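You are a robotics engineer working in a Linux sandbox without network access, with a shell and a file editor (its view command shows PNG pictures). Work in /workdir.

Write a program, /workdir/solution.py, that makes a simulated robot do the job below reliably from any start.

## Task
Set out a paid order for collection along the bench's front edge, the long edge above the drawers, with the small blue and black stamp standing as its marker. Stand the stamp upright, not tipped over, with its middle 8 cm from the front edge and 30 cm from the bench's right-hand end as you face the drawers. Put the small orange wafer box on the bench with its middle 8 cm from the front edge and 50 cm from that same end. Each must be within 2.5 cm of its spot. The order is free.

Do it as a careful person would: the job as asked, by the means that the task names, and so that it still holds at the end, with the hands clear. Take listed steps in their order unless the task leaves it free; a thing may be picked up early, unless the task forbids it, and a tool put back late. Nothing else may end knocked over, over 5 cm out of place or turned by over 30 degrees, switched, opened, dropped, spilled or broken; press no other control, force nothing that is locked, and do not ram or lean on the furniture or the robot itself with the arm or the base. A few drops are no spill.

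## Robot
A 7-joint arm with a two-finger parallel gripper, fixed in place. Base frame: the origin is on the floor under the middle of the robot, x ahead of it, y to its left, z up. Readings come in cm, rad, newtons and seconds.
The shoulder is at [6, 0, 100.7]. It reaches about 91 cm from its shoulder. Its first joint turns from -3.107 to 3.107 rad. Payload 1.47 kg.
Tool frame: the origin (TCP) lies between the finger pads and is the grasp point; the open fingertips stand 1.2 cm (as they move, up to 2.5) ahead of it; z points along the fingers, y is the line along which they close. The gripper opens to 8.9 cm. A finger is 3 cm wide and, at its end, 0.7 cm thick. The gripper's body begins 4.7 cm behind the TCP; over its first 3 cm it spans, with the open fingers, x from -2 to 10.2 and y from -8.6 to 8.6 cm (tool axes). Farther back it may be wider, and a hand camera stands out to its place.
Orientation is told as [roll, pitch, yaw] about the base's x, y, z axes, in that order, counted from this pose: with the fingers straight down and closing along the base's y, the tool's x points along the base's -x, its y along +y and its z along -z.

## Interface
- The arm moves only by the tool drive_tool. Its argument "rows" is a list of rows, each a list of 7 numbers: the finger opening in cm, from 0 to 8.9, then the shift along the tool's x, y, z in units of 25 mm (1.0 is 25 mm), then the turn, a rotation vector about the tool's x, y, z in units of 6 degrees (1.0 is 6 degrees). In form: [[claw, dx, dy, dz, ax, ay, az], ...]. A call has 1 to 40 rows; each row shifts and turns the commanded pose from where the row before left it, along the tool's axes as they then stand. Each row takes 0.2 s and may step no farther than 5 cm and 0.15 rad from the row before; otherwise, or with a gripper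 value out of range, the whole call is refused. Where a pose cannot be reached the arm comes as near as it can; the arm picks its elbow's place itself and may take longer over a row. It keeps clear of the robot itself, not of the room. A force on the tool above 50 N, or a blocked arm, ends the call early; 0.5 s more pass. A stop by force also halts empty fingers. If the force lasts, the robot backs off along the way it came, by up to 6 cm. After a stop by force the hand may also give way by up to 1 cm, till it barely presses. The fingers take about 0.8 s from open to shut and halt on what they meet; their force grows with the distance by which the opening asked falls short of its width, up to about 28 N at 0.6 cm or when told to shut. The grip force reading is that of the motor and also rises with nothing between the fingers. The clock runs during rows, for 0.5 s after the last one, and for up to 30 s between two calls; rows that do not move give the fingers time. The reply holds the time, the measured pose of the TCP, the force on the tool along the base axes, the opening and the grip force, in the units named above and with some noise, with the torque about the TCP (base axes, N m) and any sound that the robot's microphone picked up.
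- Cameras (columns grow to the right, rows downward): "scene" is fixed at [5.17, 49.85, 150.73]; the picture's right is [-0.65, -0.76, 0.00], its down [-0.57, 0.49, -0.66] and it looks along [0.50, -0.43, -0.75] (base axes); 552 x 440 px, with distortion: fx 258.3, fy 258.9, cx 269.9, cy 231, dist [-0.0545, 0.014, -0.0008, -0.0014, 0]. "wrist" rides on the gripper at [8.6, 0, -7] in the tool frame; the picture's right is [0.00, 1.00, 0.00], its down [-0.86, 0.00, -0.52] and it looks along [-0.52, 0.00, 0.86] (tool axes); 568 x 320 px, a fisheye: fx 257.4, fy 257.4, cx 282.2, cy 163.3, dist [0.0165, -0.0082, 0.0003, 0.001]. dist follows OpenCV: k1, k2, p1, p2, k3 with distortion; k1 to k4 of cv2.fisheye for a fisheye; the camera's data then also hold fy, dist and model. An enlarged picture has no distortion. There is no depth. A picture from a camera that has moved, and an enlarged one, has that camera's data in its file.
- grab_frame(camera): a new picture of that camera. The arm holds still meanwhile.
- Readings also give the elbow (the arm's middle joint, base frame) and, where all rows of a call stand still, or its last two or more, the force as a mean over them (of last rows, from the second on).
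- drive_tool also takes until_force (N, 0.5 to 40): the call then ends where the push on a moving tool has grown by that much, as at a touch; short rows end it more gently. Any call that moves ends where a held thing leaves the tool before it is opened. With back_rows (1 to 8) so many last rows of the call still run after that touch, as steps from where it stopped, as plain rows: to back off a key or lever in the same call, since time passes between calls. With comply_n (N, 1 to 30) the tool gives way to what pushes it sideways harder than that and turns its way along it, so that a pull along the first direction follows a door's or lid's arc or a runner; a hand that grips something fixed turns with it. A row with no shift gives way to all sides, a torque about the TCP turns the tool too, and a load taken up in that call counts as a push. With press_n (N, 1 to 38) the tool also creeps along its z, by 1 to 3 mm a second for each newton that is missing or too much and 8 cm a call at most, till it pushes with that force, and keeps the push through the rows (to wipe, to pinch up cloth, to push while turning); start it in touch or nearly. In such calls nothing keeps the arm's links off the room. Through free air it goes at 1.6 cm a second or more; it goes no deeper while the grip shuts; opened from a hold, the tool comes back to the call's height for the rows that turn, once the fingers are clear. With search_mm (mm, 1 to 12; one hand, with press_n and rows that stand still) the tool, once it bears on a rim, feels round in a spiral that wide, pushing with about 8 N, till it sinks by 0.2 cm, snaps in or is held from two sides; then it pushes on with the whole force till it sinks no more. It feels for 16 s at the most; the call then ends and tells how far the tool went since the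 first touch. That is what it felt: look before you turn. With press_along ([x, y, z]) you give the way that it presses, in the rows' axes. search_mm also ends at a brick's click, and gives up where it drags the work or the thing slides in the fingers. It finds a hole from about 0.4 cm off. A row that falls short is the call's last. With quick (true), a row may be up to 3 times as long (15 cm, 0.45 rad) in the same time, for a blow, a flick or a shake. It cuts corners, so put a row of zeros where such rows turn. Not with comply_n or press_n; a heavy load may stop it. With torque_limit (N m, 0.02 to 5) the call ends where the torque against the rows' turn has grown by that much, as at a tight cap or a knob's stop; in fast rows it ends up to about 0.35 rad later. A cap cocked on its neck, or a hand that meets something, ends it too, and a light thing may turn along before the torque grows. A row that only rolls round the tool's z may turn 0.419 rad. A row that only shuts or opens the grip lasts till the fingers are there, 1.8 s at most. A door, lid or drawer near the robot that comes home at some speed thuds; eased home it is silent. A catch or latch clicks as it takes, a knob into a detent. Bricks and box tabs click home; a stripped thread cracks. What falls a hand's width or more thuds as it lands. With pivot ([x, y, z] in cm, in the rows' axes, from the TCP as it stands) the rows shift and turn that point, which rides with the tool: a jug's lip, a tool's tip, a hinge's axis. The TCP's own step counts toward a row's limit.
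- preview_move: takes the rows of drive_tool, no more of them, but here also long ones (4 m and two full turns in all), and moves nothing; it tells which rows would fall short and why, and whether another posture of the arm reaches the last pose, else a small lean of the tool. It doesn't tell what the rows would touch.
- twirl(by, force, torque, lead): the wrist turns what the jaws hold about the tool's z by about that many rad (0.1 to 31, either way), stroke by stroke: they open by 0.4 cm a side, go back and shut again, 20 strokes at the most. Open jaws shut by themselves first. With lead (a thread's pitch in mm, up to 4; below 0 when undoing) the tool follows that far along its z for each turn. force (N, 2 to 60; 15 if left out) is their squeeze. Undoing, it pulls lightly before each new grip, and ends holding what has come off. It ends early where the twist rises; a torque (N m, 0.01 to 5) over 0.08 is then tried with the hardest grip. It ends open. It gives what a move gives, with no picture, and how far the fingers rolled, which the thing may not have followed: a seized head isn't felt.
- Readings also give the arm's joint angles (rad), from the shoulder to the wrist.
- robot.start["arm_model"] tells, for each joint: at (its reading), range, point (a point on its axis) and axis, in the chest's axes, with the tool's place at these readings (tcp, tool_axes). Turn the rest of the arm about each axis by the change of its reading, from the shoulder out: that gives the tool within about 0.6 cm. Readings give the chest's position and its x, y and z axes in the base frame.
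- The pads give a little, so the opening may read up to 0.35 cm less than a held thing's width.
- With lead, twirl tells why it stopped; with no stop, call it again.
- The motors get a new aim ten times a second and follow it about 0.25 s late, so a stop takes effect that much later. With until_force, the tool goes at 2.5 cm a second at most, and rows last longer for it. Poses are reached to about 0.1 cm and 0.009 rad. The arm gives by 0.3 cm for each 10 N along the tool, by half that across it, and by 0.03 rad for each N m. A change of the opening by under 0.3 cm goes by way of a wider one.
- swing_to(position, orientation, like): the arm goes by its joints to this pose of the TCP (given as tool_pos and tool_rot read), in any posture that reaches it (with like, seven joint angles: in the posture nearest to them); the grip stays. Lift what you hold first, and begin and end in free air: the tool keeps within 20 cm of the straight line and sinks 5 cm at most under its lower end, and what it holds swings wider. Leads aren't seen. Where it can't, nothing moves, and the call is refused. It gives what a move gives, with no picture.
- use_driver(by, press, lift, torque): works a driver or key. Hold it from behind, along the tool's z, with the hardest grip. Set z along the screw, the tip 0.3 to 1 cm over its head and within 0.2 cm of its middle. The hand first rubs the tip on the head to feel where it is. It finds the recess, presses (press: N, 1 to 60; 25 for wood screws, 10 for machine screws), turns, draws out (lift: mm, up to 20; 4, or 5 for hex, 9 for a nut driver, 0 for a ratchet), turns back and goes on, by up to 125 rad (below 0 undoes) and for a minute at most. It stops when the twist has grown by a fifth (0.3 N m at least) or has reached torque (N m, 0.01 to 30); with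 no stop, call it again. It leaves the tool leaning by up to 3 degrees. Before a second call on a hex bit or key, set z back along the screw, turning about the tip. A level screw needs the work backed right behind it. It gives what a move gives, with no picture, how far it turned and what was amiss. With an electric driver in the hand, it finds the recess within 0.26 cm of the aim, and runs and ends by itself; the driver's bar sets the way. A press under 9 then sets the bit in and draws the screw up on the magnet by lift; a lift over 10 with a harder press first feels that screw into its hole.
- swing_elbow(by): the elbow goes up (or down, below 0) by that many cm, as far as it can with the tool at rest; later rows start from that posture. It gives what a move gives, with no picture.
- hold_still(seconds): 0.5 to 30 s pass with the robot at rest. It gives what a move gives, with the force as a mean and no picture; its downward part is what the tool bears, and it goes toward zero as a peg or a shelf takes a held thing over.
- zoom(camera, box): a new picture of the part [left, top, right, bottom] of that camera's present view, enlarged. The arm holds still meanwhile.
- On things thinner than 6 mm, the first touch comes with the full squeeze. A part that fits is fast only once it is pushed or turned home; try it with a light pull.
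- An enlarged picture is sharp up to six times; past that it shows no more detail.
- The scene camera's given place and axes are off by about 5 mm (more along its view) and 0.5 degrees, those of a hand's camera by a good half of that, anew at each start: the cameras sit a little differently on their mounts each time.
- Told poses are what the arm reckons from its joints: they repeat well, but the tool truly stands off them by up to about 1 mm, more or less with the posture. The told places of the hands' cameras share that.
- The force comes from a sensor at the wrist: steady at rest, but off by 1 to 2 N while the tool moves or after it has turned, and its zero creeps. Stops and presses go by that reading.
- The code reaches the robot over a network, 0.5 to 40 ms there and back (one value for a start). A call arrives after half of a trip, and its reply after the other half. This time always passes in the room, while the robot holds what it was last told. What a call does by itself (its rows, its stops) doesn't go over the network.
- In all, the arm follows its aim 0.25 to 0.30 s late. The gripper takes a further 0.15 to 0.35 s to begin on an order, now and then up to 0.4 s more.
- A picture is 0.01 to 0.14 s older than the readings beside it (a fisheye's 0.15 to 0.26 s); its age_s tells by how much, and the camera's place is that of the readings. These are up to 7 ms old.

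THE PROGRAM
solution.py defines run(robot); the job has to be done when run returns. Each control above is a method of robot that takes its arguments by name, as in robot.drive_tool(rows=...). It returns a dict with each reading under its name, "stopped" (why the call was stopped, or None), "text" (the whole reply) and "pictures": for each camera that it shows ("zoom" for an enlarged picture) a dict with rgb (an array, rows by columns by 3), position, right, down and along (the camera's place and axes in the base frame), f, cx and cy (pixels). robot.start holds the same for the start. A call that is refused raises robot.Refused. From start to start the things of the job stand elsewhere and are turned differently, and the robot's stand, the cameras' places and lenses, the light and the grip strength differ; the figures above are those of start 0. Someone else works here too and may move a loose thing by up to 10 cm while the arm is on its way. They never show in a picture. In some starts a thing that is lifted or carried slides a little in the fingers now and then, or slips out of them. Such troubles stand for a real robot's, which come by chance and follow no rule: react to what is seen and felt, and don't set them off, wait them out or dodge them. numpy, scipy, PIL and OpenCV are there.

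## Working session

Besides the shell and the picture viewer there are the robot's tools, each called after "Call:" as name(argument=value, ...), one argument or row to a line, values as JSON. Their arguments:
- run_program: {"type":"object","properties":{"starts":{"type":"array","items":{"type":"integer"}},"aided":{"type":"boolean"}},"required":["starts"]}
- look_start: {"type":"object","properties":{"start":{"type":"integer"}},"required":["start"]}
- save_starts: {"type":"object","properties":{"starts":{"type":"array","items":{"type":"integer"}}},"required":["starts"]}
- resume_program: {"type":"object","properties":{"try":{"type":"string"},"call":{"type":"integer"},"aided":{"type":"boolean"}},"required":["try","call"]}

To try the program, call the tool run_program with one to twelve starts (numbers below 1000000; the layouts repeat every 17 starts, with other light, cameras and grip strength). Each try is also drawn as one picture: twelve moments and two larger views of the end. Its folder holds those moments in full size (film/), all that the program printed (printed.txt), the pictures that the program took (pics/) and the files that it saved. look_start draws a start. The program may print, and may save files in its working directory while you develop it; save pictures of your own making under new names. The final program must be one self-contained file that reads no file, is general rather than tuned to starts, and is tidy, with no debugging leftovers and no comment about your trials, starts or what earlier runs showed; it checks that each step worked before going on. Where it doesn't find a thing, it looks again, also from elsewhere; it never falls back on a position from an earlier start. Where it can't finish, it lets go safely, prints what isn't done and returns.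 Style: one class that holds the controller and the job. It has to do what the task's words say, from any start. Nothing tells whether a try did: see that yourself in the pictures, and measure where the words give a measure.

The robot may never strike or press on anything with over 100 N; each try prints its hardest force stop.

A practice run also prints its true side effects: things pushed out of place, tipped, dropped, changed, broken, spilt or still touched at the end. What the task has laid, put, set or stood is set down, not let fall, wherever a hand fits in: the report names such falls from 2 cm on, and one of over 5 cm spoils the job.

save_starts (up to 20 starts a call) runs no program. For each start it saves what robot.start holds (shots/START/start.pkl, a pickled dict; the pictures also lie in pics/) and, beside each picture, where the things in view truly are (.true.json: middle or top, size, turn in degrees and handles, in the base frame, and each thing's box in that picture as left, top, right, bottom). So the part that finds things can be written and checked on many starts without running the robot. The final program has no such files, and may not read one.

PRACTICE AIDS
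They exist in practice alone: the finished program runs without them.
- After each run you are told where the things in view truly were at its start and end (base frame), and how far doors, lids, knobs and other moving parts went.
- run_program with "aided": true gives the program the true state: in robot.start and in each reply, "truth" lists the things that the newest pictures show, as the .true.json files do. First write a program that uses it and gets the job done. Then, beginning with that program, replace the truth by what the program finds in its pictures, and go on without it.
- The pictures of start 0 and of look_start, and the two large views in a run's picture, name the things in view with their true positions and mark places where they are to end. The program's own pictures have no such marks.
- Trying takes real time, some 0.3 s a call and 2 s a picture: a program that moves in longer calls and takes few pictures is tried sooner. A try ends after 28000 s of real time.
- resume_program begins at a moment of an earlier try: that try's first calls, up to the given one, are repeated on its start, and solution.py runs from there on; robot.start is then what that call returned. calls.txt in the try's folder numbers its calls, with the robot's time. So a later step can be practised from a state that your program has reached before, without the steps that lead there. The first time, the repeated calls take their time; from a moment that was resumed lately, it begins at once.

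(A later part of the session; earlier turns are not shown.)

```bash
cd /workdir && sed -n 1,420p solution.py
```

```text
"""Sets out the stamp and the wafer box on their spots along the bench's front edge.

Everything is measured by the wrist camera and by touch. Lengths are in cm and angles in rad;
a pose is a 4 x 4 matrix, in the base frame unless it is said otherwise.
"""
from itertools import product
from types import SimpleNamespace

import cv2
import numpy as np
from numpy.linalg import inv, norm
from scipy.optimize import least_squares
from scipy.spatial.transform import Rotation

UP = np.array([0.0, 0.0, 1.0])
FINGERS_DOWN = np.diag([-1.0, 1.0, -1.0])
CAMERA = np.array([8.6, 0.0, -7.0])     # roughly, in the tool frame

OPEN = 8.9              # widest opening of the fingers
OPEN_TIP = 1.2          # how far the open fingertips stand ahead of the TCP
FINGERTIP = 2.1         # the same in a wide grip
GRIP_DEPTH = 2.6        # the TCP goes no deeper than this under a thing's top
HOVER = 12.0            # distance from a grasp for the first close look
NEAR = 6.0              # distance from a grasp for the second close look
CARRY = 3.0             # a carried thing's clearance over the bench
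TOUCHING = 0.8          # a thing seen lower than this may bear on the bench
FLAT = 2.0              # flat clutter is lower than this
UNSURE = 2.0            # the bench's height as it is seen is off by less than this
STEEPEST = 1.0          # largest lean of the tool from the vertical
ROLL_LIMIT = 2.7        # usable part of the last joint's range
ON_SPOT = 1.3           # a thing farther than this from its spot is moved again
ALLOWED = 2.5           # what the task allows
CONTOUR_INSET = 1.2     # pixels by which a contour lies inside its patch
TRIM_INSET = 0.3        # the trim's colour ends this far inside the bench's edge
ATTEMPTS = 12

# Boxes (lowest corner, highest corner) around the open hand, in the tool frame.
HAND = (
    ((-1.5, 4.4, -4.7), (1.5, 5.6, OPEN_TIP)),
    ((-1.5, -5.6, -4.7), (1.5, -4.4, OPEN_TIP)),
    ((-2.0, -8.6, -7.7), (2.0, 8.6, -4.7)),
    ((6.0, -2.5, -10.0), (10.2, 2.5, -4.7)),
    ((-6.0, -5.0, -22.0), (5.0, 5.0, -8.0)),
)


class OrderSetter:
    """Finds the bench and the two things, moves them and checks the result."""

    def __init__(self, robot):
        self.robot = robot
        self.state = robot.start
        self.claw = OPEN
        self.height = None      # of the bench's top
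        self.bench = None       # front right corner; x goes inward, y along the front edge
        self.clutter = []       # survey views, each with its masks of the other things
        self.lens_offset = 0.0  # how far the camera sits ahead of its told place
        self.finger_masks = {}
        self.pixel_rays = None
        self.hand = np.vstack([self.box_points(low, high) for low, high in HAND])

        # A part is (centre, half sizes, edge radius) in the thing's own frame.
        # Rests are the turns from upright to each way in which it can lie.
        quarter = np.pi / 2
        self.things = [
            SimpleNamespace(
                name="wafer box", spot=(8.0, 50.0), colour="orange", hue=-0.85, pose=None,
                half=np.array([5.5, 3.0, 1.5]), hold_at=np.zeros(3),
                painted=((0, 0, 0), (5.5, 3.0, 1.5), 0.0), foot=None, label=None,
                rests=[(0, 0, 0), (quarter, 0, 0)], must_stand=False, setbacks=0, tried=[]),
            SimpleNamespace(
                name="stamp", spot=(8.0, 30.0), colour="blue", hue=1.9, pose=None,
                half=np.array([3.1, 1.7, 3.6]), hold_at=np.array([0.0, 0.0, 1.0]),
                painted=((0, 0, 1.45), (3.1, 1.7, 2.15), 0.5),
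                foot=((0, 0, -2.15), (2.8, 1.45, 1.45), 0.0),
                label=((0, 0, 3.6), (2.4, 1.0, 0.01), 0.0),
                rests=[(0, 0, 0), (quarter, 0, 0), (0, quarter, 0)], must_stand=True,
                setbacks=0, tried=[]),
        ]

        model = robot.start["arm_model"]
        joints = np.array(model["point"])
        tool_z = np.array(model["axis"][6])
        from_wrist = np.array(model["tcp"]) - joints[5]
        self.shoulder = robot.start["chest position"] + joints[1] @ robot.start["chest axes"]
        self.reach = norm(joints[3] - joints[1]) + norm(joints[5] - joints[3]) - 0.8
        self.wrist_behind = from_wrist @ tool_z
        self.wrist_aside = norm(np.cross(from_wrist, tool_z))

    # ------------------------------------------------------------------ the job

    def run(self):
        try:
            self.survey()
            self.feel_height()
            self.set_out()
        except (RuntimeError, self.robot.Refused) as trouble:
            print(f"Cannot go on: {trouble}")
            try:
                self.let_go()
            except self.robot.Refused as refusal:
                print(f"The hand could not be cleared: {refusal}")
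        for thing in self.things:
            if self.in_place(thing, ALLOWED):
                print(f"The {thing.name} is set out, {self.miss(thing):.1f} cm from its spot.")
            else:
                print(f"Not done: the {thing.name} is not set out on its spot.")

    def survey(self):
        """Looks along the bench till its height, its corner and both things are known."""
        tool = self.tool()
        level = max(tool[2, 3], self.shoulder[2] + 10)
        self.travel(self.shifted(tool, (level - tool[2, 3]) * UP))
        row = [(44, -20), (44, 5), (44, 30)]
        row.sort(key=lambda place: place[1], reverse=bool(tool[1, 3] > 5))
        views = []
        for ahead, aside in row + [(40, -42), (56, -25), (56, 10), (32, 10), (36, 48)]:
            place = [self.shoulder[0] + ahead, self.shoulder[1] + aside, level]
            pose = self.frame(self.looking(0.85), place)
            if views:
                self.travel(pose)
            else:
                self.swing(pose)
            views.append(self.look())
            if len(views) >= len(row) and self.find_bench(views):
                break
        else:
            raise RuntimeError("the bench's front right corner was not found")

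        # From inside both edges the trim's sides are hidden, so its outline is the true edge.
        for place in ((10, 16), (12, 8), (8, 28)):
            views.append(self.look_from(*place))
            corner = self.find_corner(views[-1:])
            if corner is not None and norm((corner - self.bench)[:3, 3]) < 3:
                self.bench = corner
                break
        else:
            raise RuntimeError("a second look did not confirm the bench's corner")

        views.append(self.look_from(16, 46))
        for view in views:
            self.update(view)
        self.clutter = [(view, *self.clutter_masks(view)) for view in views]
        if any(thing.pose is None for thing in self.things):
            self.inspect()

    def feel_height(self):
        """Touches a bare place of the bench lightly, to correct the height that was seen."""
        for _ in range(3):
            pose = self.bare_place()
            if pose is None:
                break
            self.travel(self.hover(pose))
            self.update(self.look())
            touched = (self.can_work_at(pose, None) and self.move(pose, 0.5, until_force=4)
                       and self.lower(2 * UNSURE))
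            excess = self.height - (self.tool()[2, 3] - OPEN_TIP)
            self.withdraw()
            if touched and abs(excess) < 0.8 * UNSURE:
                self.correct_height(excess)
                return
        print("The bench was not felt; going on by the height that was seen.")

    def correct_height(self, excess):
        """What is seen too high is so because the camera sits that far ahead of its told place."""
        self.height -= excess
        self.lens_offset += excess
        for pose in [self.bench] + [thing.pose for thing in self.things]:
            if pose is not None:
                pose[2, 3] -= excess
        for view, _, _ in self.clutter:
            view.origin += excess * view.axes[:, 2]

    def set_out(self):
        """Moves one thing at a time till a look from above shows both on their spots."""
        for _ in range(ATTEMPTS):
            move = self.next_move()
            if move is None:
                self.inspect()
                move = self.next_move()
                if move is None:
                    return
            thing, spot = move
            if not self.transfer(thing, spot):
                thing.setbacks += 1
                self.inspect()
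        self.inspect()

    def next_move(self):
        """A thing and its spot, or a place to park it where each is in the other's way."""
        waiting = [t for t in self.things if t.pose is not None and not self.in_place(t, ON_SPOT)]
        waiting.sort(key=lambda thing: thing.setbacks // 3)
        for offset in ((0, 0), (9, 0), (9, -12), (0, -15), (9, 12)):
            for thing in waiting:
                spot = np.add(thing.spot, offset)
                if (offset == (0, 0) or len(waiting) > 1) and self.plan(thing, spot):
                    return thing, spot
        return None

    def transfer(self, thing, spot):
        """Picks a thing up and sets it down; tells whether it was then seen at the spot."""
        plan = self.approach(thing, spot)
        if plan is None:
            return False
        self.grip(0.0)
        if self.holds(plan):
            self.carry(thing, plan)
        else:
            print(f"The fingers did not shut squarely on the {thing.name}.")
        self.let_go()
        seen = self.update(self.look())
        return thing.name in seen and self.miss(thing, spot) < ON_SPOT

    def approach(self, thing, spot):
        """Brings the open fingers round the thing, looking at each stage; gives the plan."""
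        for _ in range(5):
            plan = self.plan(thing, spot)
            if plan is None:
                return None
            self.travel(self.hover(plan.grasp))
            aimed_at = thing.pose
            if thing.name not in self.update(self.look()) and not self.look_aside(thing):
                return None
            if self.in_place(thing, ON_SPOT):
                return None
            plan = self.plan(thing, spot)
            if plan is None:
                return None
            if self.drift(thing, aimed_at) > 3 or self.angle(self.tool(), plan.grasp) > 0.3:
                continue
            thing.tried.append(plan.grasp)
            if self.descend(thing, plan):
                return plan
            print(f"The {thing.name} was not where the hand aimed; aiming again.")
            self.withdraw()
        return None

    def descend(self, thing, plan):
        """Goes down to the grasp in two stages; tells whether the thing stayed where it was."""
        aimed_at = thing.pose
        if not self.move(self.backed(plan.grasp, NEAR), 0.5, until_force=6):
            return False
        if thing.name not in self.update(self.look()) or self.drift(thing, aimed_at) > 0.9:
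            return False
        if not self.move(plan.grasp, 0.5, until_force=6):
            return False
        found = self.track(thing, self.look(), aimed_at, held=False)
        if found is None:
            return False
        offset = (found - aimed_at)[:3, 3]
        plan.sight_error = offset[2]    # in height, since the thing still rests on the bench
        return norm(offset[:2]) < 1.3 and abs(offset[2]) < 2.0

    def carry(self, thing, plan):
        """Takes the held thing to its goal, or as far as the hold lasts, and sets it down."""
        held, goal = plan.held, plan.goal
        for pose in plan.way:
            arrived = self.move(pose, 1.5)
            held = self.check_hold(thing, plan, held)
            if held is None:
                print(f"The {thing.name} is no longer seen to be held; taking it anew.")
                return
            if not arrived or self.clearance(thing, self.tool() @ held) < TOUCHING:
                print(f"The {thing.name} slipped or was stopped on the way; setting it down.")
                goal = self.levelled(self.tool() @ held)
                break
        self.set_down(thing, plan, held, self.shifted(goal, -self.clearance(thing, goal) * UP))

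    def set_down(self, thing, plan, held, goal):
        """Lowers the thing by feel till it is seen to bear squarely on the bench."""
        for _ in range(3):
            pose, place = self.tool() @ held, goal @ inv(held)
            if self.angle(pose, goal) < 0.16 and self.clearance(thing, pose) < TOUCHING:
                return
            if not self.hand_is_free(self.shifted(place, 0.5 * UP), thing):
                return
            self.move(self.shifted(place, 1.5 * UP), 0.5, until_force=6)
            if self.holds(plan):
                self.lower(3.0)
            held = self.check_hold(thing, plan, held)
            if held is None:
                return

    def check_hold(self, thing, plan, held):
        """The held thing's pose in the tool frame, or None if it has left the fingers."""
        if not self.holds(plan):
            return None
        found = self.track(thing, self.look(), self.tool() @ held, held=True)
        if found is None:
            return None
        return inv(self.tool()) @ self.shifted(found, -plan.sight_error * UP)

    def holds(self, plan):
        return abs(self.state["width"] - plan.width) < 0.6

    def lower(self, depth):
        """Goes down slowly, by that much at most; tells whether a touch ended it."""
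        self.move(self.shifted(self.tool(), -depth * UP), 0.25, until_force=3)
        return bool(self.state["stopped"])

    def let_go(self):
        """Makes sure that what is held bears on the bench, opens and takes the hand away."""
        if self.claw < OPEN:
            if self.state["width"] > 1.0:
                self.lower(self.tool()[2, 3] - self.height - 1.5)
            self.grip(OPEN)
        self.withdraw()

    def withdraw(self):
        if self.bench is None:
            return
        tool = self.tool()
        rise = self.height + HOVER + 2.5 - tool[2, 3]
        if rise > HOVER - NEAR:
            self.move(self.backed(tool, NEAR), 1.5)
        if rise > 1:
            self.move(self.hover(tool, min(rise, HOVER)), 2.0)

    def inspect(self):
        """Finds both things afresh from well above the bench, from several places if need be."""
        for thing in self.things:
            thing.pose = None
        for place in ((12, 38), (12, 18), (4, 52), (18, 30), (0, 8), (0, 30)):
            self.update(self.look_from(*place))
            if all(thing.pose is not None for thing in self.things):
                return

    def look_aside(self, thing):
        """Looks again from a little higher and nearer the robot, to get out of a glare."""
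        tool = self.tool()
        self.travel(self.shifted(tool, 3 * UP - 6 * self.outward(tool)))
        seen = thing.name in self.update(self.look())
        self.travel(tool)
        return seen

    def miss(self, thing, spot=None):
        place = self.apply(inv(self.bench), thing.pose[:3, 3])[:2]
        return norm(place - (thing.spot if spot is None else spot))

    def in_place(self, thing, tolerance):
        if thing.pose is None or (thing.must_stand and thing.pose[2, 2] < 0.95):
            return False
        return self.miss(thing) < tolerance

    def drift(self, thing, earlier):
        """How far the thing's corners have moved since it had the earlier pose."""
        now, then = self.corners(thing, thing.pose), self.corners(thing, earlier)
        return norm(now[:, None] - then[None], axis=2).min(axis=1).max()

    def clearance(self, thing, pose):
        return self.corners(thing, pose)[:, 2].min() - self.height

    # ----------------------------------------------------------------- planning

    def plan(self, thing, spot):
        """The plainest grasp, way and goal that are within reach and free, or None."""
        best = None
        goals = self.goals(thing, spot)
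        for cost, grasp, held, width in sorted(self.grasps(thing), key=lambda g: g[0]):
            if best and cost >= best.cost:
                break
            if not self.can_work_at(grasp, thing):
                continue
            hand = self.apply(grasp, self.hand)
            cost += self.crowding(hand) + 0.2 * self.crowding(hand + CARRY * UP)
            cost += 0.3 * max(sum(self.angle(grasp, old) < 0.2 for old in thing.tried) - 1, 0)
            for extra, goal in goals:
                if best and cost + extra >= best.cost:
                    break
                place = goal @ inv(held)
                if not self.can_work_at(place, thing):
                    continue
                detour, way = self.way(thing, held, grasp, place)
                total = cost + extra + detour + self.crowding(self.apply(place, self.hand))
                if way and (best is None or total < best.cost):
                    best = SimpleNamespace(
                        cost=total, grasp=grasp, held=held, width=width, way=way, goal=goal)
        return best

    def grasps(self, thing):
        """Yields (cost, tool pose, the thing's pose in the shut hand, width) for each pinch.

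        A lean turns the tool about its closing line. A cant tips that line, which
        gains reach; the thing then squares itself to the pads as they shut.
        """
        top = self.corners(thing, thing.pose)[:, 2].max()
        middle = self.apply(thing.pose, thing.hold_at)
        for axis, side in product(range(3), (1, -1)):
            across, width = side * thing.pose[:3, axis], 2 * thing.half[axis]
            if abs(across[2]) > 0.5 or width > OPEN - 2:
                continue
            along = np.cross(UP, across)
            straight = np.column_stack([along, across, -UP])
            roll = self.roll(self.frame(straight, middle))
            effort = 0.1 * abs(roll - self.state["joint angles"][6]) + 0.08 * width
            spare = np.abs(along @ thing.pose[:3, :3]) @ thing.half - 3.0
            shifts = (0.0, spare, -spare) if spare > 1 else (0.0,)
            outward = np.sign(across @ self.outward(thing.pose))
            for lean, cant in product(np.radians(np.arange(-55, 56, 5)), (0.0, 0.13, 0.26)):
                square = straight @ self.turn([0, lean, 0])
                axes = self.turn(-outward * cant * along) @ square
                drop = np.abs(axes[2]) @ [1.5, width / 2 + 0.7, FINGERTIP]
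                for shift in shifts:
                    point = middle + shift * along
                    point[2] = max(point[2], top - GRIP_DEPTH, self.height + drop + 0.4)
                    held = inv(self.frame(square, point)) @ thing.pose
                    cost = effort + abs(lean) + 38 * cant ** 2 + 0.2 * abs(shift)
                    if self.apply(inv(held), CAMERA)[2] < -thing.half[2]:
                        cost += 0.6     # a tipped thing is hard to make out from its underside
                    yield cost, self.frame(axes, point), held, width

    def goals(self, thing, spot):
        """(cost, pose) for the thing on the spot; best is upright and along the edge.

        As a last resort a tipped thing is laid down with its top toward the robot,
        from where the hand can stand it up.
        """
        options = []
        for yaw in np.radians(np.arange(0, 360, 30)):
            options.append((0.8 * abs(np.cos(yaw)), self.turn(yaw * UP) @ self.bench[:3, :3]))
```

```bash
cd /workdir && sed -n 420,998p solution.py
```

```text
            options.append((0.8 * abs(np.cos(yaw)), self.turn(yaw * UP) @ self.bench[:3, :3]))
            lying = self.turn(yaw * UP) @ thing.pose[:3, :3]
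            if lying[:, 2] @ self.outward(thing.pose) < -0.3:
                options.append((3.0, lying))
        found = []
        for cost, axes in options:
            goal = self.frame(axes, self.apply(self.bench, [*spot, np.abs(axes[2]) @ thing.half]))
            if self.avoids_others(self.apply(goal, self.body(thing)), thing):
                found.append((cost + 0.1 * self.angle(goal, thing.pose), goal))
        return sorted(found, key=lambda entry: entry[0])

    def way(self, thing, held, grasp, place):
        """(cost, tool poses) of a low way over the bench that goes round what stands on it."""
        first, last = self.shifted(grasp, CARRY * UP), self.shifted(place, CARRY * UP)
        body = self.apply(held, self.body(thing))
        span = (last - first)[:3, 3]
        sideways = np.cross(UP, span) / max(norm(span[:2]), 1e-6)
        halfway = self.between(first, last, self.roll(first), count=2)[1]
        halfway = self.shifted(halfway, (CARRY - self.clearance(thing, halfway @ held)) * UP)
        best = (np.inf, None)
        for swerve in (0, 8, -8, 16, -16):
            cost = 0.03 * abs(swerve)
            if cost >= best[0]:
                break
            middle = self.shifted(halfway, swerve * sideways)
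            if swerve and self.apply(inv(self.bench), middle[:3, 3])[:2].min() < 5:
                continue
            poses = (self.between(first, middle, self.roll(first), count=4)[1:]
                     + self.between(middle, last, self.roll(middle), count=4)[1:])
            if all(self.reachable(pose) and self.hand_is_free(pose, thing)
                   and self.avoids_others(self.apply(pose, body), thing, 0.8) for pose in poses):
                cost += max(self.crowding(self.apply(pose, body)) for pose in poses)
                if cost < best[0]:
                    direct = not swerve and norm(span) < 14 and self.angle(first, last) < 0.8
                    best = (cost, [first, last] if direct else [first, middle, last])
        return best

    def bare_place(self):
        """A pose of the open hand just over a free place near the front edge, or None."""
        for inward, along in product((6, 12), sorted(range(10, 60, 3), key=lambda a: abs(a - 30))):
            pose = self.bench @ self.frame(self.looking(0), [inward, along, OPEN_TIP])
            hand = self.apply(pose, self.hand)
            free = self.avoids_others(hand, None, margin=3) and not self.crowding(hand)
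            if free and self.reachable(pose):
                return self.shifted(pose, UNSURE * UP)
        return None

    def can_work_at(self, pose, thing):
        poses = (pose, self.shifted(pose, CARRY * UP), self.backed(pose, NEAR))
        return (all(self.reachable(p) for p in poses)
                and all(self.hand_is_free(p, thing) for p in poses))

    def reachable(self, pose):
        return (-pose[2, 2] > np.cos(STEEPEST) and self.overreach(pose) <= 0
                and abs(self.roll(pose)) < ROLL_LIMIT)

    def hand_is_free(self, pose, thing):
        points = self.apply(pose, self.hand)
        return points[:, 2].min() > self.height + 0.3 and self.avoids_others(points, thing)

    def avoids_others(self, points, thing, margin=1.5):
        for other in self.things:
            if other is not thing and other.pose is not None:
                outside = np.maximum(np.abs(self.apply(inv(other.pose), points)) - other.half, 0)
                if norm(outside, axis=1).min() < margin:
                    return False
        return True

    def crowding(self, points):
        """A cost for the points that lie on clutter in every survey view that shows them.

        A faint tint is taken for something flat, so it counts only close to the bench.
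        """
        low = points[:, 2] < self.height + FLAT
        shown = np.zeros(len(points))
        covered = np.zeros(len(points))
        for view, bold, faint in self.clutter:
            rows, columns, valid = self.pixels(view, points)
            shown += valid
            covered += valid & (bold[rows, columns] | faint[rows, columns] & low)
        count = np.count_nonzero((shown >= 2) & (covered == shown))
        return 0.5 * np.sqrt(count)

    def overreach(self, pose):
        """By how much the wrist would lie beyond the stretched arm."""
        span = pose[:3, 3] - self.shoulder
        along = span @ pose[:3, 2]
        aside = norm(span - along * pose[:3, 2])
        return np.hypot(along - self.wrist_behind, aside - self.wrist_aside) - self.reach

    def roll(self, pose):
        """The last joint's angle at a pose, with the elbow up."""
        outward = self.outward(pose)
        return np.arctan2(-outward @ pose[:3, 1], outward @ pose[:3, 0])

    def outward(self, pose):
        span = (pose[:3, 3] - self.shoulder) * [1, 1, 0]
        return span / norm(span)

    def hover(self, pose, distance=HOVER):
        """A pose that far above, drawn back along the fingers and kept within reach."""
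        above = self.backed(pose, distance)
        above[2, 3] = pose[2, 3] + distance
        return self.shifted(above, -1.1 * max(self.overreach(above), 0) * self.outward(above))

    # ------------------------------------------------------------------- motion

    def tool(self):
        axes = Rotation.from_euler("xyz", self.state["tool_rot"]).as_matrix() @ FINGERS_DOWN
        return self.frame(axes, self.state["tool_pos"])

    def move(self, target, step, **options):
        """Drives straight to a pose, step cm a row; tells whether it got there unhindered.

        A tool that starts in touch stands off its commanded pose; a second go makes up for that.
        """
        for _ in range(2):
            rows = self.rows(target, step)
            for first in range(0, len(rows), 40):
                self.state = self.robot.drive_tool(rows=rows[first:first + 40], **options)
                if self.state["stopped"]:
                    return False
            if self.arrived(target) or norm((self.tool() - target)[:3, 3]) > 2:
                break
        return self.arrived(target)

    def rows(self, target, step):
        poses = self.between(self.tool(), target, self.state["joint angles"][6], step=step)
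        rows = []
        for before, after in zip(poses, poses[1:]):
            change = inv(before) @ after
            spin = Rotation.from_matrix(change[:3, :3]).as_rotvec(degrees=True)
            rows.append([self.claw, *(change[:3, 3] / 2.5).tolist(), *(spin / 6).tolist()])
        return rows + [[self.claw, 0, 0, 0, 0, 0, 0]]

    def travel(self, target):
        """A move through free air; where the posture is what stops it, the arm changes that."""
        if self.move(target, 3.5):
            return
        if self.state["stopped"]:
            raise RuntimeError(f"the arm was stopped ({self.state['stopped']})")
        tool = self.tool()
        clear = self.hover(tool, max(self.shoulder[2] + 8 - tool[2, 3], 0))
        self.move(clear, 3.5)
        self.swing(self.hover(target, max(self.shoulder[2] + 8 - target[2, 3], 0)))
        if not self.move(target, 3.5):
            raise RuntimeError("the arm did not get to where it was sent")

    def swing(self, target):
        """Goes by the joints to a pose high over the bench, ending with the elbow up."""
        outward = self.outward(target)
        like = [np.arctan2(outward[1], outward[0]), 0, 0, 1.9, 0, 0.9, self.roll(target)]
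        angles = Rotation.from_matrix(target[:3, :3] @ FINGERS_DOWN).as_euler("xyz")
        self.state = self.robot.swing_to(position=target[:3, 3].tolist(),
                                         orientation=angles.tolist(),
                                         like=[float(angle) for angle in like])
        if not self.arrived(target):
            raise RuntimeError("the arm did not get to where it was swung")

    def arrived(self, target):
        tool = self.tool()
        return norm((tool - target)[:3, 3]) < 0.6 and self.angle(tool, target) < 0.05

    def grip(self, opening):
        self.claw = opening
        self.state = self.robot.drive_tool(rows=[[opening, 0, 0, 0, 0, 0, 0]] * 2)

    def between(self, start, end, roll, step=None, count=None):
        """Even steps from start to end, rolling the way round that the last joint allows."""
        tip = self.tipping(start[:3, 2], end[:3, 2])
        rest = (self.turn(tip) @ start[:3, :3]).T @ end[:3, :3]
        twist = np.arctan2(rest[1, 0], rest[0, 0])
        twist += 2 * np.pi * round((self.roll(end) - roll - twist) / (2 * np.pi))
        span = (end - start)[:3, 3]
        if count is None:
            count = 1 + int(max(norm(span) / step, np.hypot(twist, norm(tip)) / 0.13))
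        return [self.frame(self.turn(s * tip) @ start[:3, :3] @ self.turn(s * twist * UP),
                           start[:3, 3] + s * span) for s in np.linspace(0, 1, count + 1)]

    def looking(self, lean):
        """Tool axes with the camera on the far side and the fingers leaning that way."""
        return self.turn(np.pi * UP) @ FINGERS_DOWN @ self.turn([0, lean, 0])

    def look_from(self, inward, along):
        """A view straight down on that place of the bench."""
        pose = self.bench @ self.frame(self.looking(0.58), [inward - 4, along, 30])
        self.travel(self.hover(pose, 0))
        return self.look()

    # ----------------------------------------------------------------- pictures

    def look(self):
        return self.digest(self.robot.grab_frame(camera="wrist")["pictures"]["wrist"])

    def digest(self, picture):
        """A picture's geometry, and its colours as log ratios against the pale surfaces."""
        axes = np.column_stack([picture["right"], picture["down"], picture["along"]])
        origin = picture["position"] + self.lens_offset * axes[:, 2]
        view = SimpleNamespace(origin=origin, axes=axes, lens=picture)
        own_rays = self.camera_rays(picture)
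        view.rays = own_rays @ axes.T.astype(np.float32)
        view.in_lens = own_rays[..., 2] > own_rays[round(picture["cy"]), 8, 2]
        view.in_lens[-16:] = False      # the gripper's body can reach into the lowest rows
        view.valid = view.in_lens & ~self.finger_mask(view)

        smooth = cv2.GaussianBlur(np.float32(picture["rgb"]), (0, 0), 0.8)
        red, green, blue = cv2.split(np.log(smooth + 8))
        view.glare = smooth.min(axis=2) > 235
        usable = view.valid & ~view.glare
        pale = usable & (green >= np.median(green[usable]))
        view.red, view.blue, view.light = (
            layer - np.median(layer[pale]) for layer in (red - green, blue - green, green))
        view.red[view.glare] = view.blue[view.glare] = 0
        view.colours = {
            "orange": np.minimum(view.red / 0.28, -view.blue / 0.12),
            "blue": np.minimum(view.blue, view.blue - view.red) / 0.2,
        }
        return view

    def camera_rays(self, picture):
        if self.pixel_rays is None:
            rows, columns = picture["rgb"].shape[:2]
            grid = np.dstack(np.meshgrid(np.arange(columns), np.arange(rows))).astype(float)
            matrix = np.array([[picture["f"], 0, picture["cx"]],
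                               [0, picture["fy"], picture["cy"]], [0, 0, 1]])
            flat = cv2.fisheye.undistortPoints(
                grid.reshape(-1, 1, 2), matrix, np.array(picture["dist"], float))
            rays = np.dstack([flat.reshape(rows, columns, 2), np.ones((rows, columns))])
            self.pixel_rays = np.float32(rays / norm(rays, axis=2, keepdims=True))
        return self.pixel_rays

    def finger_mask(self, view):
        width = round(self.state["width"], 1)
        if width not in self.finger_masks:
            tip = np.interp(width, [3.0, 6.0, OPEN], [2.5, FINGERTIP, OPEN_TIP])
            parts = []
            for side in (1, -1):
                parts.append(((0, side * (width / 2 + 0.6), tip - 3), (1.9, 1.0, 3.4), 0))
                parts.append(((0, side * (width / 2 + 2.2), tip - 6.5), (2.2, 2.6, 2.6), 0))
            self.finger_masks[width] = np.any(
                [self.gap(view, view.rays, self.tool(), part) < 0 for part in parts], axis=0)
        return self.finger_masks[width]

    def project(self, view, points):
        x, y, z = np.moveaxis((points - view.origin) @ view.axes, -1, 0)
        radius = np.hypot(x, y) + 1e-9
        angle = np.minimum(np.arctan2(radius, z), 1.5)
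        scale = angle * np.polyval([*view.lens["dist"][::-1], 1], angle ** 2) / radius
        return (np.float32(view.lens["cx"] + view.lens["f"] * scale * x),
                np.float32(view.lens["cy"] + view.lens["fy"] * scale * y))

    def pixels(self, view, points):
        """Rows and columns where the points appear, and whether the view shows them."""
        u, v = (np.rint(value).astype(int) for value in self.project(view, points))
        rows = np.clip(v, 0, view.valid.shape[0] - 1)
        columns = np.clip(u, 0, view.valid.shape[1] - 1)
        return rows, columns, (rows == v) & (columns == u) & view.valid[rows, columns]

    def sample(self, view, layer, points):
        """A layer's values at a grid of points; NaN where the view does not show them."""
        layer = np.float32(np.where(view.valid, layer, np.nan))
        return cv2.remap(layer, *self.project(view, points), cv2.INTER_LINEAR, borderValue=np.nan)

    @staticmethod
    def meet(view, rays, height):
        """Where the rays meet a level plane."""
        fall = np.minimum(rays[..., 2:], -0.05)
        return view.origin + rays * (height - view.origin[2]) / fall

    # ---------------------------------------------------------------- the bench

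    def find_bench(self, views):
        """Measures the top's height, by its colours and then its fine pattern, and the corner."""
        lowest_camera = min(view.origin[2] for view in views)
        warmth = [np.clip(view.red - view.blue, -0.4, 0.4) for view in views]
        self.bench = None
        self.height = self.match_height(views, warmth, 3, lowest_camera - np.arange(20, 70, 1.0))
        self.bench = self.find_corner(views)
        if self.bench is not None:
            pattern = [view.light for view in views]
            self.height = self.match_height(views, pattern, 1, self.height + np.arange(-6, 3, 0.15))
            self.bench = self.find_corner(views)
        return self.bench is not None

    def match_height(self, views, layers, blur, heights):
        """The height of the plane on which the detail of neighbouring views agrees best."""
        details = [np.tanh(20 * (cv2.GaussianBlur(layer, (0, 0), blur)
                                 - cv2.GaussianBlur(layer, (0, 0), 3 * blur))) for layer in layers]
        scores = np.zeros(len(heights))
        for (first, second), (own, other) in zip(zip(views, views[1:]), zip(details, details[1:])):
            own = np.where(first.valid, own, 0)[::3, ::3]
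            for index, height in enumerate(heights):
                points = self.meet(first, first.rays[::3, ::3], height)
                agreement = own * self.sample(second, other, points)
                if self.bench is not None:
                    agreement *= self.apply(inv(self.bench), points)[..., :2].min(axis=2) > -3
                scores[index] += np.nansum(agreement)
        return heights[np.argmax(scores)]

    def find_corner(self, views):
        """The pose of the corner where the wooden trims of the front and the right end meet."""
        cell = 0.25
        x, y = np.meshgrid(np.arange(15, 110, cell), np.arange(-75, 75, cell))
        grid = np.dstack([x + self.shoulder[0], y + self.shoulder[1], np.full_like(x, self.height)])
        votes = np.zeros_like(x)
        for view in views:
            warmth = view.red - view.blue
            wood = (warmth > 0.2) & (warmth < 0.9) & (view.red > 0.03) & (view.red < 0.3)
            votes += np.nan_to_num(self.sample(view, wood, grid) - 0.5)
        points = grid[votes > 0]
        if len(points) < 500:
            return None

        best = (0, None)
        for heading in np.radians(np.arange(-40, 40, 0.25)):
            axes = self.turn(heading * UP)
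            (front, front_mass), (end, end_mass) = (
                self.densest_band(values, cell) for values in (points @ axes).T[:2])
            if front_mass + end_mass > best[0]:
                best = (front_mass + end_mass, self.frame(axes, axes @ [front, end, self.height]))
        rough = best[1]
        inward, along, _ = self.apply(inv(rough), points).T
        front = self.outer_border(inward, along, np.arange(4, 70), cell)
        end = self.outer_border(along, inward, np.arange(4, 26), cell)
        beyond = self.outer_border(inward, along, np.arange(-16, -4), cell)
        if len(front) < 20 or len(end) < 6 or len(beyond) > 3:
            return None
        dx, dy, x0, y0 = cv2.fitLine(np.float32(front), cv2.DIST_L1, 0, 0.001, 0.001).ravel()
        slope = dy / dx
        corner = [y0 - slope * x0, np.median(end[:, 1] + slope * end[:, 0]), 0]
        return rough @ self.frame(self.turn(-np.arctan(slope) * UP), corner)

    @staticmethod
    def densest_band(values, cell):
        counts = np.bincount(((values - values.min()) / cell).astype(int), minlength=13)
        mass = np.convolve(counts, np.hanning(13), "same")
        return values.min() + cell * np.argmax(mass), mass.max()

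    @staticmethod
    def outer_border(across, along, stations, cell):
        """(station, outer border) wherever a whole, narrow band runs along across = 0."""
        found = []
        for station in stations:
            cut = across[(np.abs(along - station) < 0.5) & (np.abs(across) < 3)]
            breadth = len(cut) * cell ** 2
            if 1.2 < breadth < 4.5 and np.ptp(cut) < breadth + 0.5:
                found.append((station, cut.mean() - breadth / 2 - TRIM_INSET))
        return np.array(found)

    def clutter_masks(self, view):
        """Yields where the bench shows bold colours and where faint ones, the two things aside."""
        below = self.apply(inv(self.bench), self.meet(view, view.rays, self.height))
        region = view.valid & (below[..., :2].min(axis=2) > 3.5)
        for thing in self.things:
            if thing.pose is not None:
                region &= self.gap(view, view.rays, thing.pose, ((0, 0, 0), thing.half, 0)) > 1.2
        bold = (np.hypot(view.red, view.blue) > 0.2) | (view.light < -1.0)
        for mask in (bold, view.blue - view.red > 0.09):
            mask = cv2.morphologyEx(np.uint8(mask & region), cv2.MORPH_OPEN, np.ones((5, 5)))
            yield cv2.dilate(mask, cv2.getStructuringElement(cv2.MORPH_ELLIPSE, (13, 13))) > 0

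    # --------------------------------------------------------------- the things

    def update(self, view):
        """Takes over the pose of each thing that the view shows well; gives their names."""
        seen = []
        for thing in self.things:
            pose = self.locate(thing, view)
            if pose is not None:
                thing.pose = pose
                seen.append(thing.name)
        return seen

    def locate(self, thing, view):
        """The resting pose that best explains a patch of the thing's colour, or None."""
        for patch in self.patches(thing, view, view.valid):
            below = self.meet(view, patch.middle, self.height + thing.half[2])
            inward, along, _ = self.apply(inv(self.bench), below)
            area = patch.area * (norm(below - view.origin) / view.lens["f"]) ** 2
            faces = 4 * thing.half * np.roll(thing.half, 1)
            if (min(inward, along) < -3 or patch.whole < 0.7
                    or not 0.4 * faces.min() < area < 1.5 * faces.sum()):
                continue
            pose = self.best_fit(thing, view, patch, self.resting_guesses(thing, view, patch),
                                 np.diag([20, 20, 0.05, 0, 0, 5])[[0, 1, 2, 5]])
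            if pose is not None and self.shown(thing, view, pose) > 0.8:
                return self.shifted(pose, -self.clearance(thing, pose) * UP)
        return None

    def resting_guesses(self, thing, view, patch):
        """Yields (doubt, pose) for the ways in which the thing may rest under the patch."""
        for index, rest in enumerate(thing.rests):
            two_ended = index > 0 and thing.foot is not None
            for yaw in np.radians(np.arange(0, 360 if two_ended else 180, 45)):
                axes = self.turn(yaw * UP) @ self.turn(rest)
                offset = axes @ thing.painted[0]
                level = self.height + np.abs(axes[2]) @ thing.half + offset[2]
                place = self.meet(view, patch.middle, level) - offset
                yield 0.05 if index else 0.0, self.frame(axes, place)

    def track(self, thing, view, guess, held):
        """The pose of the thing between the fingers, found from a guess, or None.

        A held thing may have slid along the pads and turned about the closing line.
        """
        # A tall thing stands in front of the pads; a flat one is mirrored in them.
        region = view.in_lens if thing.half[2] > GRIP_DEPTH else view.valid
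        axes = self.tool()[:3, :3]
        spread = [2, 0.3, 2, 0.02, 0.005, 0.01] if held else [2, 2, 2, 0.005, 0.005, 0.005]
        freedom = np.diag(spread) @ np.kron(np.eye(2), axes.T)
        turns = np.radians(np.arange(-48, 49, 4)) if held else [0.0]
        guesses = [(0.15 * abs(turn), self.frame(self.turn(turn * axes[:, 1]) @ guess[:3, :3],
                                                 guess[:3, 3])) for turn in turns]
        for patch in self.patches(thing, view, region):
            return self.best_fit(thing, view, patch, guesses, freedom)
        return None

    def best_fit(self, thing, view, patch, guesses, freedom):
        """Fits each guess to the patch's outline; gives the one most like the picture, or None."""
        best = (0.7, None)
        for doubt, guess in guesses:
            pose, fitting = self.fit(thing, view, patch, guess, freedom)
            score = self.likeness(thing, view, patch, pose) + 0.25 * fitting - doubt
            if fitting > 0.5 and score > best[0]:
                best = (score, pose)
        return best[1]

    def patches(self, thing, view, region):
        """Yields the largest patches of the thing's colour in that region of the view.

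        An outline is firm where the colour ends sharply on its convex side.
        Elsewhere a glare or the print may have cut into it.
        """
        square = np.ones((5, 5), np.uint8)
        colour = np.float32(view.colours[thing.colour])
        mask = (colour > 1) & region
        if not mask.any():
            return
        mask &= view.valid | (colour > 0.6 * np.median(colour[mask]))    # no sheen on the pads
        in_hue = np.abs(np.arctan2(view.blue, view.red) - thing.hue) < 0.2
        sharp = cv2.morphologyEx(colour, cv2.MORPH_GRADIENT, square) > 0.55
        inner = cv2.erode(np.uint8(region), np.ones((7, 7), np.uint8), borderValue=0) > 0
        tint = np.maximum(np.hypot(view.red, view.blue) - 0.12, 0)
        black = np.clip(-4 * (view.light + 0.5) - 30 * tint, -1, 1) * view.valid
        _, pieces = cv2.connectedComponents(np.uint8(mask))
        closed = cv2.morphologyEx(np.uint8(mask), cv2.MORPH_CLOSE, square)
        contours, _ = cv2.findContours(closed, cv2.RETR_EXTERNAL, cv2.CHAIN_APPROX_NONE)
        for contour in sorted(contours, key=cv2.contourArea, reverse=True)[:5]:
            hull = cv2.fillConvexPoly(np.zeros(mask.shape, np.uint8), cv2.convexHull(contour), 1)
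            own = hull > 0
            if np.count_nonzero(mask & own) < 80 or in_hue[mask & own].mean() < 0.5:
                continue
            firm = sharp & (cv2.distanceTransform(hull, cv2.DIST_L2, 3) < 3.5)
            points = contour[inner[contour[:, 0, 1], contour[:, 0, 0]], 0]
            u, v = points[::1 + len(points) // 160].T
            if firm[v, u].sum() < 12:
                continue
            paint = pieces == np.argmax(np.bincount(pieces[mask & own]))
            left, top, wide, high = cv2.boundingRect(contour)
            pad = max(wide, high)
            window = np.s_[max(top - pad, 0):top + high + pad:1 + pad // 70,
                           max(left - pad, 0):left + wide + pad:1 + pad // 70]
            yield SimpleNamespace(
                area=own.sum(), middle=view.rays[own].mean(axis=0),
                whole=len(points) / len(contour), outline=np.float64(view.rays[v, u]),
                firm=firm[v, u], rays=view.rays[window],
                for_paint=np.select([paint, own | ~region | (colour > 0.35)], [1, 0], -1)[window],
                for_label=np.select([paint, own], [-1, 1], 0)[window],
                for_foot=np.where(paint, -1, black)[window])

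    def fit(self, thing, view, patch, guess, freedom):
        """Moves the guess along the rows of freedom (shift, turn) till the outlines agree.

        Points that lie far off count ever less. Gives the pose and the share of the
        firm points that lie on the model's outline.
        """
        def posed(amounts):
            change = amounts @ freedom
            return self.frame(self.turn(change[3:]) @ guess[:3, :3], guess[:3, 3] + change[:3])

        def errors(amounts):
            pose = posed(amounts)
            scale = view.lens["f"] / norm(self.apply(pose, thing.painted[0]) - view.origin)
            error = scale * self.gap(view, patch.outline, pose, thing.painted) + CONTOUR_INSET
            return np.where(patch.firm, error, np.maximum(error, 0))

        def residuals(amounts, pixels):
            error = errors(amounts) / pixels
            return np.concatenate([np.sign(error) * np.sqrt(np.log1p(error ** 2)), amounts])

        amounts = np.zeros(len(freedom))
        for pixels in (20.0, 4.0, 1.5):
            amounts = least_squares(residuals, amounts, args=(pixels,), method="lm",
                                    ftol=1e-3, max_nfev=120).x
        return posed(amounts), np.mean(np.abs(errors(amounts)[patch.firm]) < 3)

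    def likeness(self, thing, view, patch, pose):
        """The pixels that speak for the model's parts less those against, per painted pixel."""
        def covers(part):
            return self.gap(view, patch.rays, pose, part) < 0

        eye_height = self.apply(inv(pose), view.origin)[2]
        painted = covers(thing.painted)
        votes = patch.for_paint * painted
        if thing.foot:
            from_above = eye_height > thing.foot[0][2] + thing.foot[1][2]
            votes = np.where(covers(thing.foot) & ~(painted & from_above), patch.for_foot, votes)
        if thing.label and eye_height > thing.label[0][2]:
            votes = np.where(covers(thing.label), patch.for_label, votes)
        return votes.sum() / max(np.count_nonzero(patch.for_paint > 0), 1)

    def shown(self, thing, view, pose):
        return self.pixels(view, self.apply(pose, self.body(thing)))[2].mean()

    # ----------------------------------------------------------------- geometry

    @staticmethod
    def gap(view, rays, pose, part):
        """By how much each ray misses a rounded box; below zero where it hits."""
        centre, half, radius = part
        origin = (view.origin - pose[:3, 3]) @ pose[:3, :3] - centre
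        ray = np.moveaxis(rays @ pose[:3, :3], -1, 0)
        half = np.subtract(half, radius)
        gaps = [(np.abs(origin[i] * ray[j] - origin[j] * ray[i])
                 - half[i] * np.abs(ray[j]) - half[j] * np.abs(ray[i]))
                / np.sqrt(ray[i] ** 2 + ray[j] ** 2 + 1e-12) for i, j in ((0, 1), (1, 2), (2, 0))]
        return np.max(gaps, axis=0) - radius

    @staticmethod
    def turn(vector):
        return cv2.Rodrigues(np.array(vector, float))[0]

    @staticmethod
    def tipping(start, end):
        """The shortest turn from one direction to another, as a rotation vector."""
        axis = np.cross(start, end)
        return axis / max(norm(axis), 1e-9) * np.arctan2(norm(axis), start @ end)

    @staticmethod
    def frame(axes, place):
        pose = np.eye(4)
        pose[:3, :3], pose[:3, 3] = axes, place
        return pose

    @staticmethod
    def apply(pose, points):
        return np.asarray(points) @ pose[:3, :3].T + pose[:3, 3]

    @staticmethod
    def angle(first, second):
        return np.arccos(np.clip((np.sum(first[:3, :3] * second[:3, :3]) - 1) / 2, -1, 1))

    @staticmethod
    def box_points(low, high):
        """Points about 2 cm apart that fill a box."""
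        ticks = [np.linspace(a, b, 2 + int((b - a) / 2.2)) for a, b in zip(low, high)]
        return np.array(list(product(*ticks)))

    def levelled(self, pose):
        """The pose turned by the least that brings one of its axes upright."""
        axis = pose[:3, np.argmax(np.abs(pose[2, :3]))]
        tip = self.tipping(axis * np.sign(axis[2]), UP)
        return self.frame(self.turn(tip) @ pose[:3, :3], pose[:3, 3])

    def body(self, thing):
        return self.box_points(-thing.half, thing.half)

    def corners(self, thing, pose):
        return self.apply(pose, np.array(list(product((-1, 1), repeat=3))) * thing.half)

    def shifted(self, pose, shift):
        return self.frame(pose[:3, :3], pose[:3, 3] + shift)

    def backed(self, pose, distance):
        return self.shifted(pose, -distance * pose[:3, 2])


def run(robot):
    OrderSetter(robot).run()
```

```bash
cd /workdir && ls runs/014_start217 runs/014_start217/pics | head -150; wc -l runs/014_start217/calls.txt; tail -5 runs/014_start217/calls.txt; cat dev/m.py; cat dev/build.py; cat dev/lg.py
```

```text
runs/014_start217:
calls.txt
film
film.png
pics
printed.txt
solution.py

runs/014_start217/pics:
000_scene.json
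000_scene.png
000_wrist.json
000_wrist.png
004_wrist.json
004_wrist.png
006_wrist.json
006_wrist.png
008_wrist.json
008_wrist.png
011_wrist.json
011_wrist.png
013_wrist.json
013_wrist.png
016_wrist.json
016_wrist.png
024_wrist.json
024_wrist.png
027_wrist.json
027_wrist.png
029_wrist.json
029_wrist.png
033_wrist.json
033_wrist.png
035_wrist.json
035_wrist.png
039_wrist.json
039_wrist.png
045_wrist.json
045_wrist.png
047_wrist.json
047_wrist.png
050_wrist.json
050_wrist.png
052_wrist.json
052_wrist.png
056_wrist.json
056_wrist.png
058_wrist.json
058_wrist.png
064_wrist.json
064_wrist.png
067_wrist.json
067_wrist.png
069_wrist.json
069_wrist.png
072_wrist.json
072_wrist.png
074_wrist.json
074_wrist.png
078_wrist.json
078_wrist.png
084_wrist.json
084_wrist.png
086_wrist.json
086_wrist.png
089_wrist.json
089_wrist.png
091_wrist.json
091_wrist.png
094_wrist.json
094_wrist.png
097_wrist.json
097_wrist.png
103_wrist.json
103_wrist.png
105_wrist.json
105_wrist.png
108_wrist.json
108_wrist.png
110_wrist.json
110_wrist.png
112_wrist.json
112_wrist.png
116_wrist.json
116_wrist.png
118_wrist.json
118_wrist.png
124_wrist.json
124_wrist.png
126_wrist.json
126_wrist.png
104 runs/014_start217/calls.txt
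100 156.0 s drive_tool
101 156.9 s drive_tool
102 156.9 s grab_frame
103 160.7 s drive_tool
104 160.7 s grab_frame
import sys,glob,cv2,numpy as np
d=sys.argv[1]; fs=sorted(glob.glob(d+'/pics/*_wrist.png')+glob.glob(d+'/pics/*_zoom.png'))
a=int(sys.argv[2]) if len(sys.argv)>2 else 0; b=int(sys.argv[3]) if len(sys.argv)>3 else a+12
ims=[]
for f in fs[a:b]:
    im=cv2.imread(f); s=min(568/im.shape[1],320/im.shape[0]); im=cv2.resize(im,None,fx=s,fy=s)
    c=np.zeros((320,568,3),np.uint8); c[:im.shape[0],:im.shape[1]]=im; cv2.putText(c,f.split('/')[-1][:3],(5,20),0,0.7,(0,0,255),2); ims.append(c)
while len(ims)%3: ims.append(ims[0]*0)
cv2.imwrite('dev/m.png',np.vstack([np.hstack(ims[i:i+3]) for i in range(0,len(ims),3)])); print(len(fs))
import sys
w=open('dev/wrap.py').read(); ex=''.join(open(f).read() for f in sys.argv[1:])
open('solution.py','w').write(open('dev/core.py').read()+w.replace('#EXTRA\n',ex))
import sys,re
L=open(sys.argv[1]+'/dev.txt').read().split('\n'); a=int(sys.argv[2]) if len(sys.argv)>2 else 0; b=int(sys.argv[3]) if len(sys.argv)>3 else 9999
for i,l in enumerate(L):
    if not a<=i<b or l.endswith('None ') and l.startswith('LOC') and 'n' not in sys.argv[4:]: continue
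    l=re.sub(r'\| (elbow|finger_force'+('' if 'j' in sys.argv[4:] else '|joint angles')+r'): [^|]*','',l)
    l=re.sub(r'drive_tool |clock: |tool_pos: |tool_rot: |wafer ','',l).replace('force: ','F').replace('width: ','w').replace(', ',' ').replace(' | ',' ')
    print(i,re.sub(' +',' ',l)[:260])
```

```bash
cd /workdir && python3 dev/m.py runs/014_start217 14 29 && cp dev/m.png dev/m1.png && python3 dev/m.py runs/014_start217 29 41
```

```text
40
40
```

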